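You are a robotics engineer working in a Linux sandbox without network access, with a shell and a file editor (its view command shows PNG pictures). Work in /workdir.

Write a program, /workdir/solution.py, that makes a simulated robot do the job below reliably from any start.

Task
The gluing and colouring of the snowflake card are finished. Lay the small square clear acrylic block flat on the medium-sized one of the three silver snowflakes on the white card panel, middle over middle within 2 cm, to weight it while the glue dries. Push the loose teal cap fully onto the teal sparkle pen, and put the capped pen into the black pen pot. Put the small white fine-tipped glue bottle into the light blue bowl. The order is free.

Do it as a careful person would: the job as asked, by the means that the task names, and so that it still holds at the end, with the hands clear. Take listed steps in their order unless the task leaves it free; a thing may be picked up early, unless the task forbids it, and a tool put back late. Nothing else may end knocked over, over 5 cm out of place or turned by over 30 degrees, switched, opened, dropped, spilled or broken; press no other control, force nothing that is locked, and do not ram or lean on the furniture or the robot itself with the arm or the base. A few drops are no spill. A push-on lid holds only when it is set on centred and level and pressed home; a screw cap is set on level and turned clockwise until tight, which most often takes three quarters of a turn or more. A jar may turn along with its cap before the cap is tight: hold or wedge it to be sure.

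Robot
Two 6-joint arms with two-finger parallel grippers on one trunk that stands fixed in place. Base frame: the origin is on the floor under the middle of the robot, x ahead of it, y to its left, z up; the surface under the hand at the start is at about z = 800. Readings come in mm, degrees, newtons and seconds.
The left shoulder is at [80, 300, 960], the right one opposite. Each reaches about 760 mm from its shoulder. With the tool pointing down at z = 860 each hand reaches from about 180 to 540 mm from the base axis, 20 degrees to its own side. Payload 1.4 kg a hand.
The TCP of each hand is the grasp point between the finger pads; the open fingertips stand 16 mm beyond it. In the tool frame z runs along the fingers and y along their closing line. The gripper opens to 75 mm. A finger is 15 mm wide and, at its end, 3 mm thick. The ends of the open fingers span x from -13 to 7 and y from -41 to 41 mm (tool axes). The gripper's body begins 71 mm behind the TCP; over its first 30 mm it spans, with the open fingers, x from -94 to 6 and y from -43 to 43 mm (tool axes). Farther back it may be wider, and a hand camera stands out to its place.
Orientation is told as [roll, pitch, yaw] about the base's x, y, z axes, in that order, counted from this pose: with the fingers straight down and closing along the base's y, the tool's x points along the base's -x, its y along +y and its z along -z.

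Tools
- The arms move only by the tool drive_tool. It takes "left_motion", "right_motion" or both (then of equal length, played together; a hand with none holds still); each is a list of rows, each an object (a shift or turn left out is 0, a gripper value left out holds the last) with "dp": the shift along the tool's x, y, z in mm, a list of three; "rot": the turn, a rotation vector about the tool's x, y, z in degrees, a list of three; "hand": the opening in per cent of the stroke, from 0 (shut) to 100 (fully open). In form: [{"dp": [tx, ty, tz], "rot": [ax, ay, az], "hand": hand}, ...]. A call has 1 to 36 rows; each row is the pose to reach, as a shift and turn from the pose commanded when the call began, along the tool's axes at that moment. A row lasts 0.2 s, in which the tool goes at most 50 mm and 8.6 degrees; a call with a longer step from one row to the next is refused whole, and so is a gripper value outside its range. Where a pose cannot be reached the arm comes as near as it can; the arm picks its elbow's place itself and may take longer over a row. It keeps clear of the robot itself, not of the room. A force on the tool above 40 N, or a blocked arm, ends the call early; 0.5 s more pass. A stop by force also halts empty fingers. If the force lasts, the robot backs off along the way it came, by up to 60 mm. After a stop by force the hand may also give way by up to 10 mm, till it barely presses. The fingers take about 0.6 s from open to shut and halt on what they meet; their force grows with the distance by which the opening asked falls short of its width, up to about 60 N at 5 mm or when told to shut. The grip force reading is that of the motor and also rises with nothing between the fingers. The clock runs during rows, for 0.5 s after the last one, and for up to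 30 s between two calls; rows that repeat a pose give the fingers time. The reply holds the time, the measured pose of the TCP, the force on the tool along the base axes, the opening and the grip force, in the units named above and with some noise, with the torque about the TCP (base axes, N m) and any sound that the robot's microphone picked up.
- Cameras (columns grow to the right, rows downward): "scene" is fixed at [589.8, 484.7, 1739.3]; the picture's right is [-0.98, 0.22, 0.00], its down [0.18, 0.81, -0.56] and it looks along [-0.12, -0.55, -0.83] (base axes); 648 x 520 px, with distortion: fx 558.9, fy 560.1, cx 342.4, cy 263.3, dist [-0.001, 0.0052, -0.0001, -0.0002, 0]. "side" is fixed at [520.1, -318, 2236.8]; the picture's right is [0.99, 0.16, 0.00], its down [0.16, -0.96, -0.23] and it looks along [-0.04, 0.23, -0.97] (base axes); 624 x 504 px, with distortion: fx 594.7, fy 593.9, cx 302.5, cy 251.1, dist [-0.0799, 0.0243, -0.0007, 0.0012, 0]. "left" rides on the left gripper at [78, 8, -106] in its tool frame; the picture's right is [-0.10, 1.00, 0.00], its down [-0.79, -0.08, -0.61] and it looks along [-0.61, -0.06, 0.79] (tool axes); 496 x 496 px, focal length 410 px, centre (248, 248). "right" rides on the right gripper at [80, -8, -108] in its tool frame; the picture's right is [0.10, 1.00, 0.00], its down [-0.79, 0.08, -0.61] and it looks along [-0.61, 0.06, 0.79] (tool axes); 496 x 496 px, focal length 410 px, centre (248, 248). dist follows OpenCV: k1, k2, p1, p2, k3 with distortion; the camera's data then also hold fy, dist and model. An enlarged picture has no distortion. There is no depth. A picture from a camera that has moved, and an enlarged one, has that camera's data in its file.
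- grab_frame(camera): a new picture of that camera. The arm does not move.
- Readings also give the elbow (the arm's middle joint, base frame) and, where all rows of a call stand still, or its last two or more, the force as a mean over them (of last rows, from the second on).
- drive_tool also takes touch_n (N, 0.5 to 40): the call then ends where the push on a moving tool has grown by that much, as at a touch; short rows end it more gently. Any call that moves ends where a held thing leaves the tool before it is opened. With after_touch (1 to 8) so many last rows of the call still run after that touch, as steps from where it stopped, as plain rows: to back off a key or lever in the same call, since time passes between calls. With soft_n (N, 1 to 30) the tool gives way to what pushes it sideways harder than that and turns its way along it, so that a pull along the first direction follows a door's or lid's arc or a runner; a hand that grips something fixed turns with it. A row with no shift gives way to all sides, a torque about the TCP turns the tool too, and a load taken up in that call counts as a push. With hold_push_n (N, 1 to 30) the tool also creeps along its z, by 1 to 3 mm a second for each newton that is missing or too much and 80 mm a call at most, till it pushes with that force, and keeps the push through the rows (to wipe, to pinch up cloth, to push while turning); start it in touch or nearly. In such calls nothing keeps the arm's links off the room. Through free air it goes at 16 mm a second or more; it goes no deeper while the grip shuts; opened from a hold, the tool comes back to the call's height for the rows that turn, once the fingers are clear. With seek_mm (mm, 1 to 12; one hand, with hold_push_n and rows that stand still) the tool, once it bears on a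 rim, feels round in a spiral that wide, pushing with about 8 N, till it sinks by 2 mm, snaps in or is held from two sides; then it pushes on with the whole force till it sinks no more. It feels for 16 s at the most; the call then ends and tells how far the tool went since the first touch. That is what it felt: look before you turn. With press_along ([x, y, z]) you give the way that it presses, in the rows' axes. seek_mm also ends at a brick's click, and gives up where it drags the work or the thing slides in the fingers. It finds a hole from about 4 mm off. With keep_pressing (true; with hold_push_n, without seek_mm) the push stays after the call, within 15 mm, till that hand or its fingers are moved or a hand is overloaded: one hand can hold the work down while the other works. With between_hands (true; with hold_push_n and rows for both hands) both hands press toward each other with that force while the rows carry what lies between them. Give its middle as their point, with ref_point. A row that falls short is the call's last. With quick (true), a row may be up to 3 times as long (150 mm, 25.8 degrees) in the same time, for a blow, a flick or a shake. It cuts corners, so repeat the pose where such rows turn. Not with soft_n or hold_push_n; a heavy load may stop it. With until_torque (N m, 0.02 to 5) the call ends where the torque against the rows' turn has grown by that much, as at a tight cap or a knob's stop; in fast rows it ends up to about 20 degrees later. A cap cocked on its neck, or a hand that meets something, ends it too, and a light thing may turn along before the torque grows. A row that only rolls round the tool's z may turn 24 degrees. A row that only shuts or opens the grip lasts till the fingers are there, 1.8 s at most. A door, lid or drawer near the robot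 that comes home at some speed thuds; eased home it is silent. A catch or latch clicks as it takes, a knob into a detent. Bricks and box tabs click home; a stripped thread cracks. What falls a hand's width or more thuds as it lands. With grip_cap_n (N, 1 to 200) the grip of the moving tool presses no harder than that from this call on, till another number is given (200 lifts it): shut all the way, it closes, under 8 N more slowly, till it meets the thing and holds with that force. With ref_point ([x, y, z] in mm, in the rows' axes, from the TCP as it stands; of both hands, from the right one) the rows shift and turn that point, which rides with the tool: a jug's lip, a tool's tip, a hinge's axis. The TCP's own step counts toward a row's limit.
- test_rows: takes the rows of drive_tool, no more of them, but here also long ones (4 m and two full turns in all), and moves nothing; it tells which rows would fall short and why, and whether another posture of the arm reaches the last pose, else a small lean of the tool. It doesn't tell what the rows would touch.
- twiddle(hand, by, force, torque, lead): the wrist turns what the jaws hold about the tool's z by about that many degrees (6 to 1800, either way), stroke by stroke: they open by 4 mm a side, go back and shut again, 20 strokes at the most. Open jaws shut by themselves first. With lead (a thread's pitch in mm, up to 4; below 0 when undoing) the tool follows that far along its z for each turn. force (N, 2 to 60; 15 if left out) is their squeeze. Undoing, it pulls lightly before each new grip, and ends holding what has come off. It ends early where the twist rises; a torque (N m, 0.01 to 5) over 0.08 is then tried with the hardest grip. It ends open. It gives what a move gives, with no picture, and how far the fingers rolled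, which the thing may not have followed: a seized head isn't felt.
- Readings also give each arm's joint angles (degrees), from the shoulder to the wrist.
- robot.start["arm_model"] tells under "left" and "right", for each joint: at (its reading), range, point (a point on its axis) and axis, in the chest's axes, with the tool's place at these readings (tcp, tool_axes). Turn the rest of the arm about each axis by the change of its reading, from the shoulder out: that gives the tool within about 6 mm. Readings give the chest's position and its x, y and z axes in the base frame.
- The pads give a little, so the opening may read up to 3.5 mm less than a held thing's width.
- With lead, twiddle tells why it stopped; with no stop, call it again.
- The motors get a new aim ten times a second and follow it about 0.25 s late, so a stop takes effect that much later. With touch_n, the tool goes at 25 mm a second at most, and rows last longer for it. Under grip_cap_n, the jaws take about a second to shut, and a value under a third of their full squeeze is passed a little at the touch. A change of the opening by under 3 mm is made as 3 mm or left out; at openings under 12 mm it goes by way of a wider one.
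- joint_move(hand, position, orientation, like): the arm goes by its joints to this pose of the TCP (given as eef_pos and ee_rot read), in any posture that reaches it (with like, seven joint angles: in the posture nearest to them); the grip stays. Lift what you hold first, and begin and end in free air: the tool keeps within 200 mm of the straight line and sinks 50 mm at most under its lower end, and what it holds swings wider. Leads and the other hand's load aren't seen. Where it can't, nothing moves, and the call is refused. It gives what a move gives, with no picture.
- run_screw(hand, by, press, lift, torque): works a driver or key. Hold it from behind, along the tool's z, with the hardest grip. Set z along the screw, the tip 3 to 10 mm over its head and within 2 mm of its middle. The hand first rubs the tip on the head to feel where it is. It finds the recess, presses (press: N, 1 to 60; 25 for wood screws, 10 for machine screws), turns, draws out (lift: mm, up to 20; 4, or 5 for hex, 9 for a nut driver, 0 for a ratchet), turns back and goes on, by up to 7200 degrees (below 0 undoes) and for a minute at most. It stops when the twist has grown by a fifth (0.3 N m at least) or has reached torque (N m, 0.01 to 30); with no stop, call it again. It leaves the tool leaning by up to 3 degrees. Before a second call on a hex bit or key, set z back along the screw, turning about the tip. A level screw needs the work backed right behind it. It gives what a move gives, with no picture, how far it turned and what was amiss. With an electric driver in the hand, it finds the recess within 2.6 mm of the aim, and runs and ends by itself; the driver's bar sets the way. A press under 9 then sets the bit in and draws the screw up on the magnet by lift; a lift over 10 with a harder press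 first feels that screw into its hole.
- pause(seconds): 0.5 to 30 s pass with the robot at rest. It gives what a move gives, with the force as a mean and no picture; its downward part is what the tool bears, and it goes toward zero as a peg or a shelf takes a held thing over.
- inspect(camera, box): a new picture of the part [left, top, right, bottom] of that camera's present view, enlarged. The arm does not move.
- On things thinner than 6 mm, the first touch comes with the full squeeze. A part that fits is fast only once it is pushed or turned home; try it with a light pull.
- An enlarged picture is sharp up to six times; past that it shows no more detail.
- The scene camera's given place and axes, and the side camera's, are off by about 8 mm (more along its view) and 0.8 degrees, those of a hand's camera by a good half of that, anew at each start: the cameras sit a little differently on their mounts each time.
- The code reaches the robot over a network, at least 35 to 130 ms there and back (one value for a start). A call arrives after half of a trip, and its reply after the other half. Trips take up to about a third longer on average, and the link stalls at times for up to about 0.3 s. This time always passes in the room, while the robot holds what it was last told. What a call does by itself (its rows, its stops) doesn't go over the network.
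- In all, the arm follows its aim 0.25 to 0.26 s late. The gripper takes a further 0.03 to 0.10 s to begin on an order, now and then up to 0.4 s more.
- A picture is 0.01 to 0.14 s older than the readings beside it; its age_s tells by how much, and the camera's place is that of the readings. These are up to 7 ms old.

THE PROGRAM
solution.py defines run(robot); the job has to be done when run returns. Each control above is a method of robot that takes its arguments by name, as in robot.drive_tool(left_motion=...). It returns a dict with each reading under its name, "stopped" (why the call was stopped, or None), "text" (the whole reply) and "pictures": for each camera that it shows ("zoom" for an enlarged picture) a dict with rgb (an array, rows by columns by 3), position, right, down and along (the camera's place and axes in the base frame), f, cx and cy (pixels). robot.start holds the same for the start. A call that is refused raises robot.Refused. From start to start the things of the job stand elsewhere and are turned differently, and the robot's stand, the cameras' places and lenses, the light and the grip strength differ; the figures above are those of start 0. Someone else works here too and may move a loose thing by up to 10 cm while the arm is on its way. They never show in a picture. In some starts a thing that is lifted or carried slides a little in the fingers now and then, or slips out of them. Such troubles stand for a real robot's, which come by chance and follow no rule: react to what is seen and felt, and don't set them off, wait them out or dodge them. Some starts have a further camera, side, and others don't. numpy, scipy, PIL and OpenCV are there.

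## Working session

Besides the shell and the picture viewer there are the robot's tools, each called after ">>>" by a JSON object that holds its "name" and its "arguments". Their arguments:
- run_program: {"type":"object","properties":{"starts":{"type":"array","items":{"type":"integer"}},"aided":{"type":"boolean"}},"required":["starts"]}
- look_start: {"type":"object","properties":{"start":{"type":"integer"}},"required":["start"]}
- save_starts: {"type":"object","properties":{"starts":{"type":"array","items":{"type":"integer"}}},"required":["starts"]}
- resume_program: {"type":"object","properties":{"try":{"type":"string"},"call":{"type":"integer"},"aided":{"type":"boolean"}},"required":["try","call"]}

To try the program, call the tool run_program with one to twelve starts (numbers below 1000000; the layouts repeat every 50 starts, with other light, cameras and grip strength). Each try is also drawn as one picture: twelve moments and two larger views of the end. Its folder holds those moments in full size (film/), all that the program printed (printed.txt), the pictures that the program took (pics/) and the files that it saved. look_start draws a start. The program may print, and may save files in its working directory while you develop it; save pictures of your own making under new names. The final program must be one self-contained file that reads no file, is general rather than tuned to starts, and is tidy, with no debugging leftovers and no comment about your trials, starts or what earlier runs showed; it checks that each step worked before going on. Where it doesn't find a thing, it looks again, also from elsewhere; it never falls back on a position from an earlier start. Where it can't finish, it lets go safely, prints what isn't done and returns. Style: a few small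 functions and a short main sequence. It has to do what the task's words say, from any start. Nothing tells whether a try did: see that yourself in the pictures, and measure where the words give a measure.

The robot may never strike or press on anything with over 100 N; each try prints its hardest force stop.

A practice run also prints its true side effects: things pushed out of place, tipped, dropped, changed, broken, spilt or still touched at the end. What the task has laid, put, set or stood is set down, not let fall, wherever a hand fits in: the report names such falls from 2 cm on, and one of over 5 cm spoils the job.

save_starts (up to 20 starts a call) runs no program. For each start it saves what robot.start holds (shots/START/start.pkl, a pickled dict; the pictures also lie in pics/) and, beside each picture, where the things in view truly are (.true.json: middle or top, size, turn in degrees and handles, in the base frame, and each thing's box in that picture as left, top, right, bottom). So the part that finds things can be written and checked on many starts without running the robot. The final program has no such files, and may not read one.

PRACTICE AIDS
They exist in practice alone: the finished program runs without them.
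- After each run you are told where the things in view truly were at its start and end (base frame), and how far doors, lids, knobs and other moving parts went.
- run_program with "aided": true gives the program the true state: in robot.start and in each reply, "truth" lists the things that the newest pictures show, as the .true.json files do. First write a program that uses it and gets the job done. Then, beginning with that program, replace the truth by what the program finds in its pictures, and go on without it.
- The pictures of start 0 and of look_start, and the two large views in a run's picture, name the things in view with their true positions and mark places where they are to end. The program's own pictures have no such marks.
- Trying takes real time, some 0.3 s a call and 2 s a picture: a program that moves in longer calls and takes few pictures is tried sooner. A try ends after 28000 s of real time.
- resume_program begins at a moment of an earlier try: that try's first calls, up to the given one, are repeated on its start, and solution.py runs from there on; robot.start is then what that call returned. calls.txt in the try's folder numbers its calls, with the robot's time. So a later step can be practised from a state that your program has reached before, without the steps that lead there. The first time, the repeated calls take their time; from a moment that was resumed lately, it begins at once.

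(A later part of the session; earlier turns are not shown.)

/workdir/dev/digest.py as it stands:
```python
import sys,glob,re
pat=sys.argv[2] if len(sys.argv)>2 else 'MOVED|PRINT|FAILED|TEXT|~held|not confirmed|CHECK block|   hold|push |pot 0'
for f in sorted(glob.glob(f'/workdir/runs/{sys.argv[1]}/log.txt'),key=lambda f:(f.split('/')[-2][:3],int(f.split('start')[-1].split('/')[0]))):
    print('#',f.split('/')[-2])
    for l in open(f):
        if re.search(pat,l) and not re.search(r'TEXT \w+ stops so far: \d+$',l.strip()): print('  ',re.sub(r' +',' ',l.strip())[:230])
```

>>> {"name": "run_program", "arguments": {"starts": [200,201,202,203,204,205,206,207,208,209,210,212], "aided": true}}

```text
start 200: the program ran to its end; ended at 416 s after 310 calls; force stops 0; side effects: none; picture: runs/071_start200/film.png
truly, at the start (base frame, mm): small acrylic block middle [452.0, -39.0, 805.0], turned -28.0 degrees; medium silver snowflake middle [727.0, 3.0, 804.0], turned -88.0 degrees; teal sparkle pen middle [495.0, 99.0, 806.0], turned -90.0 degrees; pen pot middle [446.0, 280.0, 849.0], turned 5.0 degrees; fine-tip glue bottle middle [575.0, -120.0, 812.0], turned -90.0 degrees; blue sorting bowl middle [487.0, -332.0, 821.0], turned 37.0 degrees; pen middle [430.0, 304.0, 875.0], turned -59.0 degrees; marker pen middle [429.0, 281.0, 871.0], turned 112.0 degrees; pencil middle [433.0, 251.0, 889.0], turned 67.0 degrees; pencil middle [459.0, 309.0, 889.0], turned -114.0 degrees; pen middle [463.0, 257.0, 875.0], turned 125.0 degrees; pen middle [474.0, 282.0, 875.0], turned -173.0 degrees; silver sparkle pen middle [664.0, -368.0, 806.0], turned 95.0 degrees; glue nozzle middle [615.0, -120.0, 812.0], turned -90.0 degrees; silver pen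 cap middle [669.0, -424.0, 806.0], turned 95.0 degrees; teal pen cap middle [560.0, 130.0, 820.0], turned -90.0 degrees
truly, at the end (base frame, mm): small acrylic block middle [725.0, 3.0, 809.0], turned -24.0 degrees; medium silver snowflake middle [727.0, 3.0, 804.0], turned -88.0 degrees; teal sparkle pen middle [454.0, 280.0, 873.0], turned -63.0 degrees; pen pot middle [446.0, 280.0, 849.0], turned 5.0 degrees; fine-tip glue bottle middle [490.0, -333.0, 828.0], turned -93.0 degrees; blue sorting bowl middle [487.0, -332.0, 821.0], turned 37.0 degrees; teal pen cap middle [454.0, 280.0, 929.0], turned -95.0 degrees; pen middle [430.0, 304.0, 875.0], turned -59.0 degrees; pencil middle [433.0, 251.0, 889.0], turned 67.0 degrees; pencil middle [459.0, 309.0, 889.0], turned -114.0 degrees; marker pen middle [429.0, 281.0, 871.0], turned 112.0 degrees; pen middle [463.0, 257.0, 875.0], turned 125.0 degrees; pen middle [474.0, 282.0, 875.0], turned -173.0 degrees; glue nozzle middle [528.0, -333.0, 840.0], turned -93.0 degrees

start 201: the program ran to its end; ended at 401 s after 285 calls; force stops 0; side effects: none; picture: runs/071_start201/film.png
truly, at the start (base frame, mm): small acrylic block middle [462.0, -12.0, 805.0], turned 119.0 degrees; medium silver snowflake middle [627.0, 53.0, 804.0], turned -88.0 degrees; teal sparkle pen middle [395.0, 149.0, 806.0], turned -90.0 degrees; pen pot middle [455.0, 393.0, 849.0], turned -88.0 degrees; fine-tip glue bottle middle [475.0, -70.0, 812.0], turned -90.0 degrees; blue sorting bowl middle [311.0, -175.0, 821.0], turned -164.0 degrees; pen middle [431.0, 377.0, 875.0], turned 32.0 degrees; pencil middle [427.0, 407.0, 889.0], turned -26.0 degrees; pen middle [455.0, 365.0, 875.0],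 turned 94.0 degrees; silver sparkle pen middle [564.0, -318.0, 806.0], turned 95.0 degrees; marker pen middle [456.0, 410.0, 871.0], turned 19.0 degrees; pencil middle [483.0, 378.0, 889.0], turned 153.0 degrees; pen middle [479.0, 407.0, 875.0], turned -152.0 degrees; silver pen cap middle [569.0, -374.0, 806.0], turned 95.0 degrees; teal pen cap middle [460.0, 180.0, 820.0], turned -90.0 degrees; gold sparkle pen middle [601.0, -322.0, 806.0], turned 98.0 degrees
truly, at the end (base frame, mm): small acrylic block middle [629.0, 51.0, 809.0], turned 157.0 degrees; medium silver snowflake middle [627.0, 52.0, 804.0], turned -88.0 degrees; teal sparkle pen middle [457.0, 388.0, 873.0], turned 0.0 degrees; pen pot middle [455.0, 393.0, 849.0], turned -88.0 degrees; fine-tip glue bottle middle [313.0, -177.0, 828.0], turned -128.0 degrees; blue sorting bowl middle [311.0, -175.0, 821.0], turned -164.0 degrees; teal pen cap middle [457.0, 388.0, 929.0], turned -19.0 degrees; pencil middle [427.0, 407.0, 889.0], turned -26.0 degrees; pen middle [431.0, 377.0, 875.0], turned 32.0 degrees; pen middle [455.0, 365.0, 875.0], turned 94.0 degrees; pencil middle [483.0, 378.0, 889.0], turned 153.0 degrees; marker pen middle [456.0, 410.0, 871.0], turned 19.0 degrees; pen middle [479.0, 407.0, 875.0], turned -152.0 degrees; glue nozzle middle [342.0, -201.0, 840.0], turned -128.0 degrees; large acrylic block middle [555.0, 325.0, 806.0], turned -82.0 degrees; silver sparkle pen middle [564.0, -318.0, 806.0], turned 95.0 degrees

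start 202: the program ran to its end; ended at 459 s after 345 calls; force stops 0; side effects: none; picture: runs/071_start202/film.png
truly, at the start (base frame, mm): small acrylic block middle [472.0, -49.0, 805.0], turned 103.0 degrees; medium silver snowflake middle [727.0, 3.0, 804.0], turned -88.0 degrees; teal sparkle pen middle [495.0, 99.0, 806.0], turned -90.0 degrees; pen pot middle [505.0, 321.0, 849.0], turned -76.0 degrees; fine-tip glue bottle middle [575.0, -120.0, 812.0], turned -90.0 degrees; blue sorting bowl middle [576.0, -382.0, 821.0], turned 98.0 degrees; pencil middle [474.0, 329.0, 889.0], turned -14.0 degrees; pen middle [485.0, 300.0, 875.0], turned 44.0 degrees; marker pen middle [503.0, 338.0, 871.0], turned 30.0 degrees; pen middle [511.0, 294.0, 875.0], turned 106.0 degrees; pen middle [526.0, 340.0, 875.0], turned -140.0 degrees; pencil middle [536.0, 312.0, 889.0], turned 165.0 degrees; silver sparkle pen middle [664.0, -368.0, 806.0], turned 95.0 degrees; glue nozzle middle [615.0, -120.0, 812.0], turned -90.0 degrees; silver pen cap middle [669.0, -424.0, 806.0], turned 95.0 degrees; teal pen cap middle [560.0, 130.0, 820.0], turned -90.0 degrees
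truly, at the end (base frame, mm): small acrylic block middle [723.0, 1.0, 809.0], turned 114.0 degrees; medium silver snowflake middle [727.0, 3.0, 804.0], turned -88.0 degrees; teal sparkle pen middle [507.0, 312.0, 873.0], turned -6.0 degrees; pen pot middle [505.0, 321.0, 849.0], turned -76.0 degrees; fine-tip glue bottle middle [576.0, -381.0, 827.0], turned -90.0 degrees; blue sorting bowl middle [576.0, -382.0, 821.0], turned 98.0 degrees; pencil middle [474.0, 329.0, 889.0], turned -14.0 degrees; teal pen cap middle [507.0, 312.0, 929.0], turned -51.0 degrees; pen middle [485.0, 300.0, 875.0], turned 44.0 degrees; marker pen middle [503.0, 338.0, 871.0], turned 31.0 degrees; pen middle [511.0, 294.0, 875.0], turned 106.0 degrees; pen middle [526.0, 340.0, 875.0], turned -140.0 degrees; pencil middle [536.0, 312.0, 889.0], turned 165.0 degrees; glue nozzle middle [614.0, -381.0, 839.0], turned -90.0 degrees

start 203: the program ran to its end; ended at 481 s after 324 calls; force stops 0; side effects: none; picture: runs/071_start203/film.png
truly, at the start (base frame, mm): small acrylic block middle [481.0, -26.0, 805.0], turned 19.0 degrees; medium silver snowflake middle [727.0, 3.0, 804.0], turned -88.0 degrees; teal sparkle pen middle [495.0, 99.0, 806.0], turned -90.0 degrees; pen pot middle [453.0, 313.0, 849.0], turned 66.0 degrees; fine-tip glue bottle middle [575.0, -120.0, 812.0], turned -90.0 degrees; blue sorting bowl middle [520.0, -359.0, 821.0], turned -27.0 degrees; pen middle [425.0, 311.0, 875.0], turned 2.0 degrees; pencil middle [434.0, 339.0, 889.0], turned -53.0 degrees; marker pen middle [444.0, 299.0, 871.0], turned 172.0 degrees; pen middle [465.0, 338.0, 875.0], turned -112.0 degrees; pencil middle [472.0, 287.0, 889.0], turned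 128.0 degrees; pen middle [481.0, 317.0, 875.0], turned -174.0 degrees; silver sparkle pen middle [664.0, -368.0, 806.0], turned 95.0 degrees; glue nozzle middle [615.0, -120.0, 812.0], turned -90.0 degrees; silver pen cap middle [669.0, -424.0, 806.0], turned 95.0 degrees; teal pen cap middle [560.0, 130.0, 820.0], turned -90.0 degrees
truly, at the end (base frame, mm): small acrylic block middle [726.0, 2.0, 809.0], turned -24.0 degrees; medium silver snowflake middle [727.0, 3.0, 804.0], turned -88.0 degrees; teal sparkle pen middle [459.0, 320.0, 873.0], turned 21.0 degrees; pen pot middle [453.0, 313.0, 849.0], turned 66.0 degrees; fine-tip glue bottle middle [519.0, -360.0, 827.0], turned -91.0 degrees; blue sorting bowl middle [520.0, -359.0, 821.0], turned -27.0 degrees; teal pen cap middle [459.0, 320.0, 929.0], turned -28.0 degrees; pencil middle [434.0, 339.0, 889.0], turned -53.0 degrees; pen middle [425.0, 311.0, 875.0], turned 2.0 degrees; marker pen middle [444.0, 299.0, 871.0], turned 173.0 degrees; pencil middle [472.0, 287.0, 889.0], turned 128.0 degrees; pen middle [465.0, 338.0, 875.0], turned -112.0 degrees; pen middle [481.0, 317.0, 875.0], turned -174.0 degrees; glue nozzle middle [557.0, -360.0, 839.0], turned -91.0 degrees

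start 204: the program ran to its end; ended at 435 s after 298 calls; force stops 0; side effects: none; picture: runs/071_start204/film.png
truly, at the start (base frame, mm): small acrylic block middle [459.0, -67.0, 805.0], turned 144.0 degrees; medium silver snowflake middle [677.0, -47.0, 804.0], turned -88.0 degrees; teal sparkle pen middle [445.0, 49.0, 806.0], turned -90.0 degrees; pen pot middle [396.0, 241.0, 849.0], turned -92.0 degrees; fine-tip glue bottle middle [525.0, -170.0, 812.0], turned -90.0 degrees; blue sorting bowl middle [413.0, -270.0, 821.0], turned -154.0 degrees; pen middle [421.0, 253.0, 875.0], turned -156.0 degrees; pencil middle [423.0, 224.0, 889.0], turned 149.0 degrees; marker pen middle [399.0, 257.0, 871.0], turned 14.0 degrees; pencil middle [369.0, 258.0, 889.0], turned -30.0 degrees; pen middle [394.0, 213.0, 875.0], turned 90.0 degrees; pen middle [371.0, 227.0, 875.0], turned 28.0 degrees; large acrylic block middle [605.0, 225.0, 806.0], turned -82.0 degrees; white background card middle [620.0, 350.0, 800.0], turned -94.0 degrees; glue nozzle middle [565.0, -170.0, 812.0], turned -90.0 degrees; teal pen cap middle [510.0, 80.0, 820.0], turned -90.0 degrees
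truly, at the end (base frame, mm): small acrylic block middle [675.0, -48.0, 809.0], turned -157.0 degrees; medium silver snowflake middle [677.0, -47.0, 804.0], turned -88.0 degrees; teal sparkle pen middle [402.0, 235.0, 873.0], turned -67.0 degrees; pen pot middle [396.0, 241.0, 849.0], turned -92.0 degrees; fine-tip glue bottle middle [412.0, -270.0, 827.0], turned -41.0 degrees; blue sorting bowl middle [413.0, -270.0, 821.0], turned -154.0 degrees; teal pen cap middle [402.0, 235.0, 929.0], turned -99.0 degrees; pencil middle [369.0, 258.0, 889.0], turned -30.0 degrees; pen middle [371.0, 227.0, 875.0], turned 28.0 degrees; marker pen middle [399.0, 257.0, 871.0], turned 14.0 degrees; pen middle [421.0, 253.0, 875.0], turned -156.0 degrees; pencil middle [423.0, 224.0, 889.0], turned 149.0 degrees; pen middle [394.0, 213.0, 875.0], turned 90.0 degrees; glue nozzle middle [436.0, -240.0, 839.0], turned -41.0 degrees; silver sparkle pen middle [614.0, -418.0, 806.0], turned 95.0 degrees; large acrylic block middle [605.0, 225.0, 806.0], turned -82.0 degrees

start 205: the program ran to its end; ended at 416 s after 306 calls; force stops 0; side effects: none; picture: runs/071_start205/film.png
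truly, at the start (base frame, mm): small acrylic block middle [505.0, -4.0, 805.0], turned 43.0 degrees; medium silver snowflake middle [727.0, 53.0, 804.0], turned -88.0 degrees; teal sparkle pen middle [495.0, 149.0, 806.0], turned -90.0 degrees; pen pot middle [445.0, 312.0, 849.0], turned 27.0 degrees; fine-tip glue bottle middle [575.0, -70.0, 812.0], turned -90.0 degrees; blue sorting bowl middle [451.0, -131.0, 821.0], turned -5.0 degrees; pen middle [422.0, 328.0, 875.0], turned -37.0 degrees; marker pen middle [429.0, 307.0, 871.0], turned 133.0 degrees; pencil middle [444.0, 280.0, 889.0], turned 89.0 degrees; pencil middle [447.0, 344.0, 889.0], turned -92.0 degrees; pen middle [470.0, 297.0, 875.0], turned 147.0 degrees; pen middle [471.0, 324.0, 875.0], turned -151.0 degrees; silver sparkle pen middle [664.0, -318.0, 806.0], turned 95.0 degrees; teal pen cap middle [560.0, 180.0, 820.0], turned -90.0 degrees; silver pen cap middle [669.0, -374.0, 806.0], turned 95.0 degrees; gold sparkle pen middle [701.0, -322.0, 806.0], turned 98.0 degrees
truly, at the end (base frame, mm): small acrylic block middle [731.0, 51.0, 809.0], turned 69.0 degrees; medium silver snowflake middle [727.0, 53.0, 804.0], turned -88.0 degrees; teal sparkle pen middle [452.0, 308.0, 873.0], turned 7.0 degrees; pen pot middle [445.0, 312.0, 849.0], turned 27.0 degrees; fine-tip glue bottle middle [455.0, -132.0, 828.0], turned -91.0 degrees; blue sorting bowl middle [451.0, -131.0, 821.0], turned -5.0 degrees; teal pen cap middle [452.0, 308.0, 929.0], turned -79.0 degrees; pen middle [422.0, 328.0, 875.0], turned -37.0 degrees; pencil middle [447.0, 344.0, 889.0], turned -92.0 degrees; pencil middle [444.0, 280.0, 889.0], turned 89.0 degrees; marker pen middle [429.0, 307.0, 871.0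], turned 133.0 degrees; pen middle [471.0, 324.0, 875.0], turned -151.0 degrees; pen middle [470.0, 297.0, 875.0], turned 147.0 degrees; glue nozzle middle [492.0, -133.0, 840.0], turned -91.0 degrees

start 206: the program ran to its end; ended at 450 s after 322 calls; force stops 0; side effects: none; picture: runs/071_start206/film.png
truly, at the start (base frame, mm): small acrylic block middle [410.0, 17.0, 805.0], turned -105.0 degrees; medium silver snowflake middle [677.0, 53.0, 804.0], turned -88.0 degrees; teal sparkle pen middle [445.0, 149.0, 806.0], turned -90.0 degrees; pen pot middle [485.0, 399.0, 849.0], turned 38.0 degrees; fine-tip glue bottle middle [525.0, -70.0, 812.0], turned -90.0 degrees; blue sorting bowl middle [457.0, -246.0, 821.0], turned -7.0 degrees; pen middle [459.0, 410.0, 875.0], turned -26.0 degrees; marker pen middle [471.0, 391.0, 871.0], turned 144.0 degrees; pencil middle [490.0, 367.0, 889.0], turned 100.0 degrees; pencil middle [480.0, 431.0, 889.0], turned -81.0 degrees; pen middle [512.0, 389.0, 875.0], turned 158.0 degrees; silver sparkle pen middle [614.0, -318.0, 806.0], turned 95.0 degrees; pen middle [508.0, 415.0, 875.0], turned -140.0 degrees; teal pen cap middle [510.0, 180.0, 820.0], turned -90.0 degrees; silver pen cap middle [619.0, -374.0, 806.0], turned 95.0 degrees; gold sparkle pen middle [651.0, -322.0, 806.0], turned 98.0 degrees
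truly, at the end (base frame, mm): small acrylic block middle [675.0, 54.0, 809.0], turned -22.0 degrees; medium silver snowflake middle [677.0, 53.0, 804.0], turned -88.0 degrees; teal sparkle pen middle [496.0, 399.0, 873.0], turned 16.0 degrees; pen pot middle [485.0, 399.0, 849.0], turned 38.0 degrees; fine-tip glue bottle middle [457.0, -246.0, 827.0], turned -90.0 degrees; blue sorting bowl middle [457.0, -246.0, 821.0], turned -7.0 degrees; teal pen cap middle [496.0, 399.0, 929.0], turned -15.0 degrees; pen middle [459.0, 410.0, 875.0], turned -26.0 degrees; pencil middle [490.0, 367.0, 889.0], turned 100.0 degrees; pencil middle [480.0, 431.0, 889.0], turned -81.0 degrees; marker pen middle [471.0, 391.0, 871.0], turned 144.0 degrees; pen middle [512.0, 389.0, 875.0], turned 158.0 degrees; pen middle [508.0, 415.0, 875.0], turned -140.0 degrees; glue nozzle middle [495.0, -247.0, 839.0], turned -90.0 degrees; large acrylic block middle [605.0, 325.0, 806.0], turned -82.0 degrees; silver sparkle pen middle [614.0, -318.0, 806.0], turned 95.0 degrees

start 207: the program ran to its end; ended at 414 s after 289 calls; force stops 0; side effects: none; picture: runs/071_start207/film.png
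truly, at the start (base frame, mm): small acrylic block middle [555.0, 7.0, 805.0], turned -149.0 degrees; medium silver snowflake middle [727.0, 53.0, 804.0], turned -88.0 degrees; teal sparkle pen middle [495.0, 149.0, 806.0], turned -90.0 degrees; pen pot middle [447.0, 400.0, 849.0], turned 48.0 degrees; fine-tip glue bottle middle [575.0, -70.0, 812.0], turned -90.0 degrees; blue sorting bowl middle [410.0, -198.0, 821.0], turned 97.0 degrees; pen middle [420.0, 406.0, 875.0], turned -16.0 degrees; marker pen middle [434.0, 389.0, 871.0], turned 155.0 degrees; pencil middle [458.0, 370.0, 889.0], turned 110.0 degrees; pencil middle [437.0, 430.0, 889.0], turned -71.0 degrees; pen middle [475.0, 395.0, 875.0], turned 168.0 degrees; pen middle [466.0, 420.0, 875.0], turned -130.0 degrees; silver sparkle pen middle [664.0, -318.0, 806.0], turned 95.0 degrees; teal pen cap middle [560.0, 180.0, 820.0], turned -90.0 degrees; silver pen cap middle [669.0, -374.0, 806.0], turned 95.0 degrees; gold sparkle pen middle [701.0, -322.0, 806.0], turned 98.0 degrees
truly, at the end (base frame, mm): small acrylic block middle [725.0, 52.0, 809.0], turned 159.0 degrees; medium silver snowflake middle [727.0, 53.0, 804.0], turned -88.0 degrees; teal sparkle pen middle [455.0, 402.0, 873.0], turned 20.0 degrees; pen pot middle [447.0, 400.0, 849.0], turned 48.0 degrees; fine-tip glue bottle middle [413.0, -196.0, 828.0], turned -30.0 degrees; blue sorting bowl middle [410.0, -198.0, 821.0], turned 97.0 degrees; teal pen cap middle [455.0, 402.0, 929.0], turned -15.0 degrees; pen middle [420.0, 406.0, 875.0], turned -16.0 degrees; pencil middle [458.0, 370.0, 889.0], turned 110.0 degrees; pencil middle [437.0, 430.0, 889.0], turned -71.0 degrees; marker pen middle [434.0, 389.0,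 871.0], turned 155.0 degrees; pen middle [475.0, 395.0, 875.0], turned 168.0 degrees; pen middle [466.0, 420.0, 875.0], turned -130.0 degrees; glue nozzle middle [432.0, -164.0, 840.0], turned -30.0 degrees

start 208: the program ran to its end; ended at 428 s after 294 calls; force stops 0; side effects: none; picture: runs/071_start208/film.png
truly, at the start (base frame, mm): small acrylic block middle [530.0, -54.0, 805.0], turned -123.0 degrees; medium silver snowflake middle [677.0, -47.0, 804.0], turned -88.0 degrees; teal sparkle pen middle [445.0, 49.0, 806.0], turned -90.0 degrees; pen pot middle [365.0, 198.0, 849.0], turned 73.0 degrees; fine-tip glue bottle middle [525.0, -170.0, 812.0], turned -90.0 degrees; blue sorting bowl middle [456.0, -297.0, 821.0], turned 37.0 degrees; pen middle [374.0, 225.0, 875.0], turned -105.0 degrees; pencil middle [343.0, 221.0, 889.0], turned -46.0 degrees; pen middle [393.0, 206.0, 875.0], turned -167.0 degrees; pen middle [337.0, 192.0, 875.0], turned 9.0 degrees; marker pen middle [358.0, 183.0, 871.0], turned 180.0 degrees; pencil middle [387.0, 175.0, 889.0], turned 135.0 degrees; glue nozzle middle [565.0, -170.0, 812.0], turned -90.0 degrees; large acrylic block middle [605.0, 225.0, 806.0], turned -82.0 degrees; white background card middle [620.0, 350.0, 800.0], turned -94.0 degrees; silver sparkle pen middle [614.0, -418.0, 806.0], turned 95.0 degrees
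truly, at the end (base frame, mm): small acrylic block middle [678.0, -47.0, 809.0], turned -158.0 degrees; medium silver snowflake middle [677.0, -47.0, 804.0], turned -88.0 degrees; teal sparkle pen middle [373.0, 204.0, 873.0], turned -33.0 degrees; pen pot middle [365.0, 198.0, 849.0], turned 73.0 degrees; fine-tip glue bottle middle [455.0, -296.0, 827.0], turned -92.0 degrees; blue sorting bowl middle [456.0, -297.0, 821.0], turned 37.0 degrees; teal pen cap middle [373.0, 204.0, 929.0], turned -139.0 degrees; pencil middle [343.0, 221.0, 889.0], turned -46.0 degrees; pen middle [374.0, 225.0, 875.0], turned -105.0 degrees; pen middle [337.0, 192.0, 875.0], turned 9.0 degrees; pen middle [393.0, 206.0, 875.0], turned -167.0 degrees; pencil middle [387.0, 175.0, 889.0], turned 135.0 degrees; marker pen middle [358.0, 183.0, 871.0], turned 180.0 degrees; glue nozzle middle [493.0, -295.0, 839.0], turned -92.0 degrees; silver sparkle pen middle [614.0, -418.0, 806.0], turned 95.0 degrees; large acrylic block middle [605.0, 225.0, 806.0], turned -82.0 degrees

start 209: the program ran to its end; ended at 401 s after 294 calls; force stops 0; side effects: none; picture: runs/071_start209/film.png
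truly, at the start (base frame, mm): small acrylic block middle [426.0, -55.0, 805.0], turned 38.0 degrees; medium silver snowflake middle [577.0, -47.0, 804.0], turned -88.0 degrees; teal sparkle pen middle [345.0, 49.0, 806.0], turned -90.0 degrees; pen pot middle [328.0, 264.0, 849.0], turned 49.0 degrees; fine-tip glue bottle middle [425.0, -170.0, 812.0], turned -90.0 degrees; blue sorting bowl middle [406.0, -373.0, 821.0], turned -137.0 degrees; pen middle [347.0, 285.0, 875.0], turned -129.0 degrees; pen middle [356.0, 260.0, 875.0], turned 169.0 degrees; pencil middle [317.0, 294.0, 889.0], turned -70.0 degrees; pencil middle [339.0, 234.0, 889.0], turned 111.0 degrees; marker pen middle [316.0, 253.0, 871.0], turned 156.0 degrees; pen middle [300.0, 270.0, 875.0], turned -15.0 degrees; large acrylic block middle [505.0, 225.0, 806.0], turned -82.0 degrees; white background card middle [520.0, 350.0, 800.0], turned -94.0 degrees; glue nozzle middle [465.0, -170.0, 812.0], turned -90.0 degrees; red stopper pin middle [548.0, -295.0, 802.0], turned -165.0 degrees
truly, at the end (base frame, mm): small acrylic block middle [581.0, -46.0, 809.0], turned 26.0 degrees; medium silver snowflake middle [577.0, -47.0, 804.0], turned -88.0 degrees; teal sparkle pen middle [337.0, 264.0, 873.0], turned 11.0 degrees; pen pot middle [328.0, 264.0, 849.0], turned 49.0 degrees; fine-tip glue bottle middle [406.0, -372.0, 828.0], turned -59.0 degrees; blue sorting bowl middle [406.0, -373.0, 821.0], turned -137.0 degrees; teal pen cap middle [337.0, 264.0, 929.0], turned -35.0 degrees; pencil middle [317.0, 294.0, 889.0], turned -70.0 degrees; pen middle [300.0, 270.0, 875.0], turned -15.0 degrees; pen middle [347.0, 285.0, 875.0], turned -129.0 degrees; pencil middle [339.0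, 234.0, 889.0], turned 111.0 degrees; pen middle [356.0, 260.0, 875.0], turned 169.0 degrees; marker pen middle [316.0, 253.0, 871.0], turned 156.0 degrees; glue nozzle middle [439.0, -353.0, 839.0], turned -59.0 degrees; silver sparkle pen middle [514.0, -418.0, 806.0], turned 95.0 degrees; white background card middle [520.0, 350.0, 800.0], turned -94.0 degrees

start 210: the program ran to its end; ended at 500 s after 331 calls; force stops 0; side effects: none; picture: runs/071_start210/film.png
truly, at the start (base frame, mm): small acrylic block middle [565.0, -58.0, 805.0], turned 146.0 degrees; medium silver snowflake middle [727.0, 3.0, 804.0], turned -88.0 degrees; teal sparkle pen middle [495.0, 99.0, 806.0], turned -90.0 degrees; pen pot middle [525.0, 237.0, 849.0], turned 120.0 degrees; fine-tip glue bottle middle [575.0, -120.0, 812.0], turned -90.0 degrees; blue sorting bowl middle [470.0, -232.0, 821.0], turned 153.0 degrees; pencil middle [493.0, 237.0, 889.0], turned 1.0 degrees; pen middle [512.0, 262.0, 875.0], turned -58.0 degrees; pen middle [510.0, 213.0, 875.0], turned 56.0 degrees; pen middle [538.0, 262.0, 875.0], turned -120.0 degrees; marker pen middle [531.0, 222.0, 871.0], turned -134.0 degrees; pencil middle [557.0, 237.0, 889.0], turned -178.0 degrees; silver sparkle pen middle [664.0, -368.0, 806.0], turned 95.0 degrees; glue nozzle middle [615.0, -120.0, 812.0], turned -90.0 degrees; silver pen cap middle [669.0, -424.0, 806.0], turned 95.0 degrees; teal pen cap middle [560.0, 130.0, 820.0], turned -90.0 degrees
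truly, at the end (base frame, mm): small acrylic block middle [725.0, 5.0, 809.0], turned 156.0 degrees; medium silver snowflake middle [727.0, 3.0, 804.0], turned -88.0 degrees; teal sparkle pen middle [529.0, 243.0, 873.0], turned -12.0 degrees; pen pot middle [525.0, 237.0, 849.0], turned 120.0 degrees; fine-tip glue bottle middle [474.0, -234.0, 828.0], turned -89.0 degrees; blue sorting bowl middle [470.0, -232.0, 821.0], turned 153.0 degrees; pencil middle [493.0, 237.0, 889.0], turned 1.0 degrees; teal pen cap middle [529.0, 243.0, 929.0], turned -137.0 degrees; pen middle [512.0, 262.0, 875.0], turned -58.0 degrees; pen middle [510.0, 213.0, 875.0], turned 56.0 degrees; pen middle [538.0, 262.0, 875.0], turned -120.0 degrees; glue nozzle middle [512.0, -233.0, 840.0], turned -89.0 degrees; marker pen middle [531.0, 222.0, 871.0], turned -134.0 degrees; pencil middle [557.0, 237.0, 889.0], turned -178.0 degrees

start 212: the program ran to its end; ended at 465 s after 339 calls; force stops 0; side effects: none; picture: runs/071_start212/film.png
truly, at the start (base frame, mm): small acrylic block middle [423.0, -63.0, 805.0], turned -100.0 degrees; medium silver snowflake middle [627.0, 3.0, 804.0], turned -88.0 degrees; teal sparkle pen middle [395.0, 99.0, 806.0], turned -90.0 degrees; pen pot middle [350.0, 259.0, 849.0], turned 78.0 degrees; fine-tip glue bottle middle [475.0, -120.0, 812.0], turned -90.0 degrees; blue sorting bowl middle [442.0, -214.0, 821.0], turned 168.0 degrees; pen middle [377.0, 269.0, 875.0], turned -162.0 degrees; pen middle [357.0, 286.0, 875.0], turned -100.0 degrees; pencil middle [374.0, 238.0, 889.0], turned 140.0 degrees; pencil middle [326.0, 280.0, 889.0], turned -41.0 degrees; marker pen middle [345.0, 243.0, 871.0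], turned -175.0 degrees; pen middle [323.0, 251.0, 875.0], turned 14.0 degrees; large acrylic block middle [555.0, 275.0, 806.0], turned -82.0 degrees; silver sparkle pen middle [564.0, -368.0, 806.0], turned 95.0 degrees; teal pen cap middle [460.0, 130.0, 820.0], turned -90.0 degrees; white background card middle [570.0, 400.0, 800.0], turned -94.0 degrees
truly, at the end (base frame, mm): small acrylic block middle [626.0, 2.0, 809.0], turned -28.0 degrees; medium silver snowflake middle [627.0, 3.0, 804.0], turned -88.0 degrees; teal sparkle pen middle [358.0, 262.0, 873.0], turned 19.0 degrees; pen pot middle [350.0, 259.0, 849.0], turned 78.0 degrees; fine-tip glue bottle middle [442.0, -215.0, 828.0], turned -90.0 degrees; blue sorting bowl middle [442.0, -214.0, 821.0], turned 168.0 degrees; teal pen cap middle [358.0, 262.0, 929.0], turned -127.0 degrees; pencil middle [326.0, 280.0, 889.0], turned -41.0 degrees; pen middle [357.0, 286.0, 875.0], turned -100.0 degrees; pen middle [323.0, 251.0, 875.0], turned 14.0 degrees; pencil middle [374.0, 238.0, 889.0], turned 141.0 degrees; pen middle [377.0, 269.0, 875.0], turned -162.0 degrees; marker pen middle [345.0, 243.0, 871.0], turned -175.0 degrees; glue nozzle middle [480.0, -215.0, 839.0], turned -90.0 degrees; silver sparkle pen middle [564.0, -368.0, 806.0], turned 95.0 degrees; large acrylic block middle [555.0, 275.0, 806.0], turned -82.0 degrees
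```

```bash
cd /workdir; python3 dev/digest.py '071*' 'MOVED|PRINT|CRASH|TEXT|CHECK block|CHECK low' | grep -v "joint 4 at its end"
```

```text
# 071_start200
   CHECK low 8.7 true (8.0, 6)
   CHECK block 0.48 seen [-2.2 0.1 5. ] true [-2. 0. 5.]
   416s PRINT Done.
# 071_start201
   CHECK low 7.3 true (7.0, 1)
   CHECK block 0.51 seen [ 2.2 -0.3 5. ] true [ 2. -1. 5.]
   401s PRINT Done.
# 071_start202
   381s PRINT Setback: the right hand misses the block.
   ~MOVED small acrylic block [472. -49. 805.] -> [ 417. -127. 805.] yaw 102.0 tilt 0 between 371s and 393s
   CHECK low 4.4 true (2.0, 5)
   CHECK block 0.39 seen [-5.6 0.2 5. ] true [-4. -2. 5.]
   459s PRINT Done.
# 071_start203
   398s PRINT Setback: the left hand misses the block.
   ~MOVED small acrylic block [481. -26. 805.] -> [440. 40. 805.] yaw 23.0 tilt 0 between 387s and 410s
   CHECK low 9.2 true (8.0, 6)
   CHECK block 0.52 seen [-1.3 -0.9 5. ] true [-1. -1. 5.]
   481s PRINT Done.
# 071_start204
   CHECK low 7.1 true (7.0, 0)
   CHECK block 0.52 seen [-1.7 -0.8 5. ] true [-2. -1. 5.]
   435s PRINT Done.
# 071_start205
   CHECK low 8.7 true (8.0, 8)
   CHECK block 0.54 seen [ 3.9 -1. 5. ] true [ 4. -2. 5.]
   416s PRINT Done.
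# 071_start206
   CHECK low 5.8 true (5.0, 1)
   CHECK block 0.48 seen [-2. 0.9 5. ] true [-2. 1. 5.]
   449s PRINT Done.
# 071_start207
   CHECK low 7.6 true (8.0, 8)
   CHECK block 0.48 seen [-1.5 -0.4 5. ] true [-2. -1. 5.]
   413s PRINT Done.
# 071_start208
   CHECK low 8.9 true (9.0, 0)
   CHECK block 0.45 seen [0.8 1. 5. ] true [1. 0. 5.]
   428s PRINT Done.
# 071_start209
   CHECK low 7.4 true (8.0, 1)
   CHECK block 0.21 seen [4.2 0.8 5. ] true [4. 1. 5.]
   401s PRINT Done.
# 071_start210
   250s PRINT Setback: the pen had to be moved first.
   CHECK low 6.2 true (4.0, 6)
   CHECK block 0.47 seen [-2.2 2.5 5. ] true [-2. 2. 5.]
   500s PRINT Done.
# 071_start212
   238s PRINT Setback: the pen had to be moved first.
   CHECK low 6.3 true (6.0, 1)
   CHECK block 0.51 seen [-0.3 -0. 5. ] true [-1. -1. 5.]
   465s PRINT Done.
```

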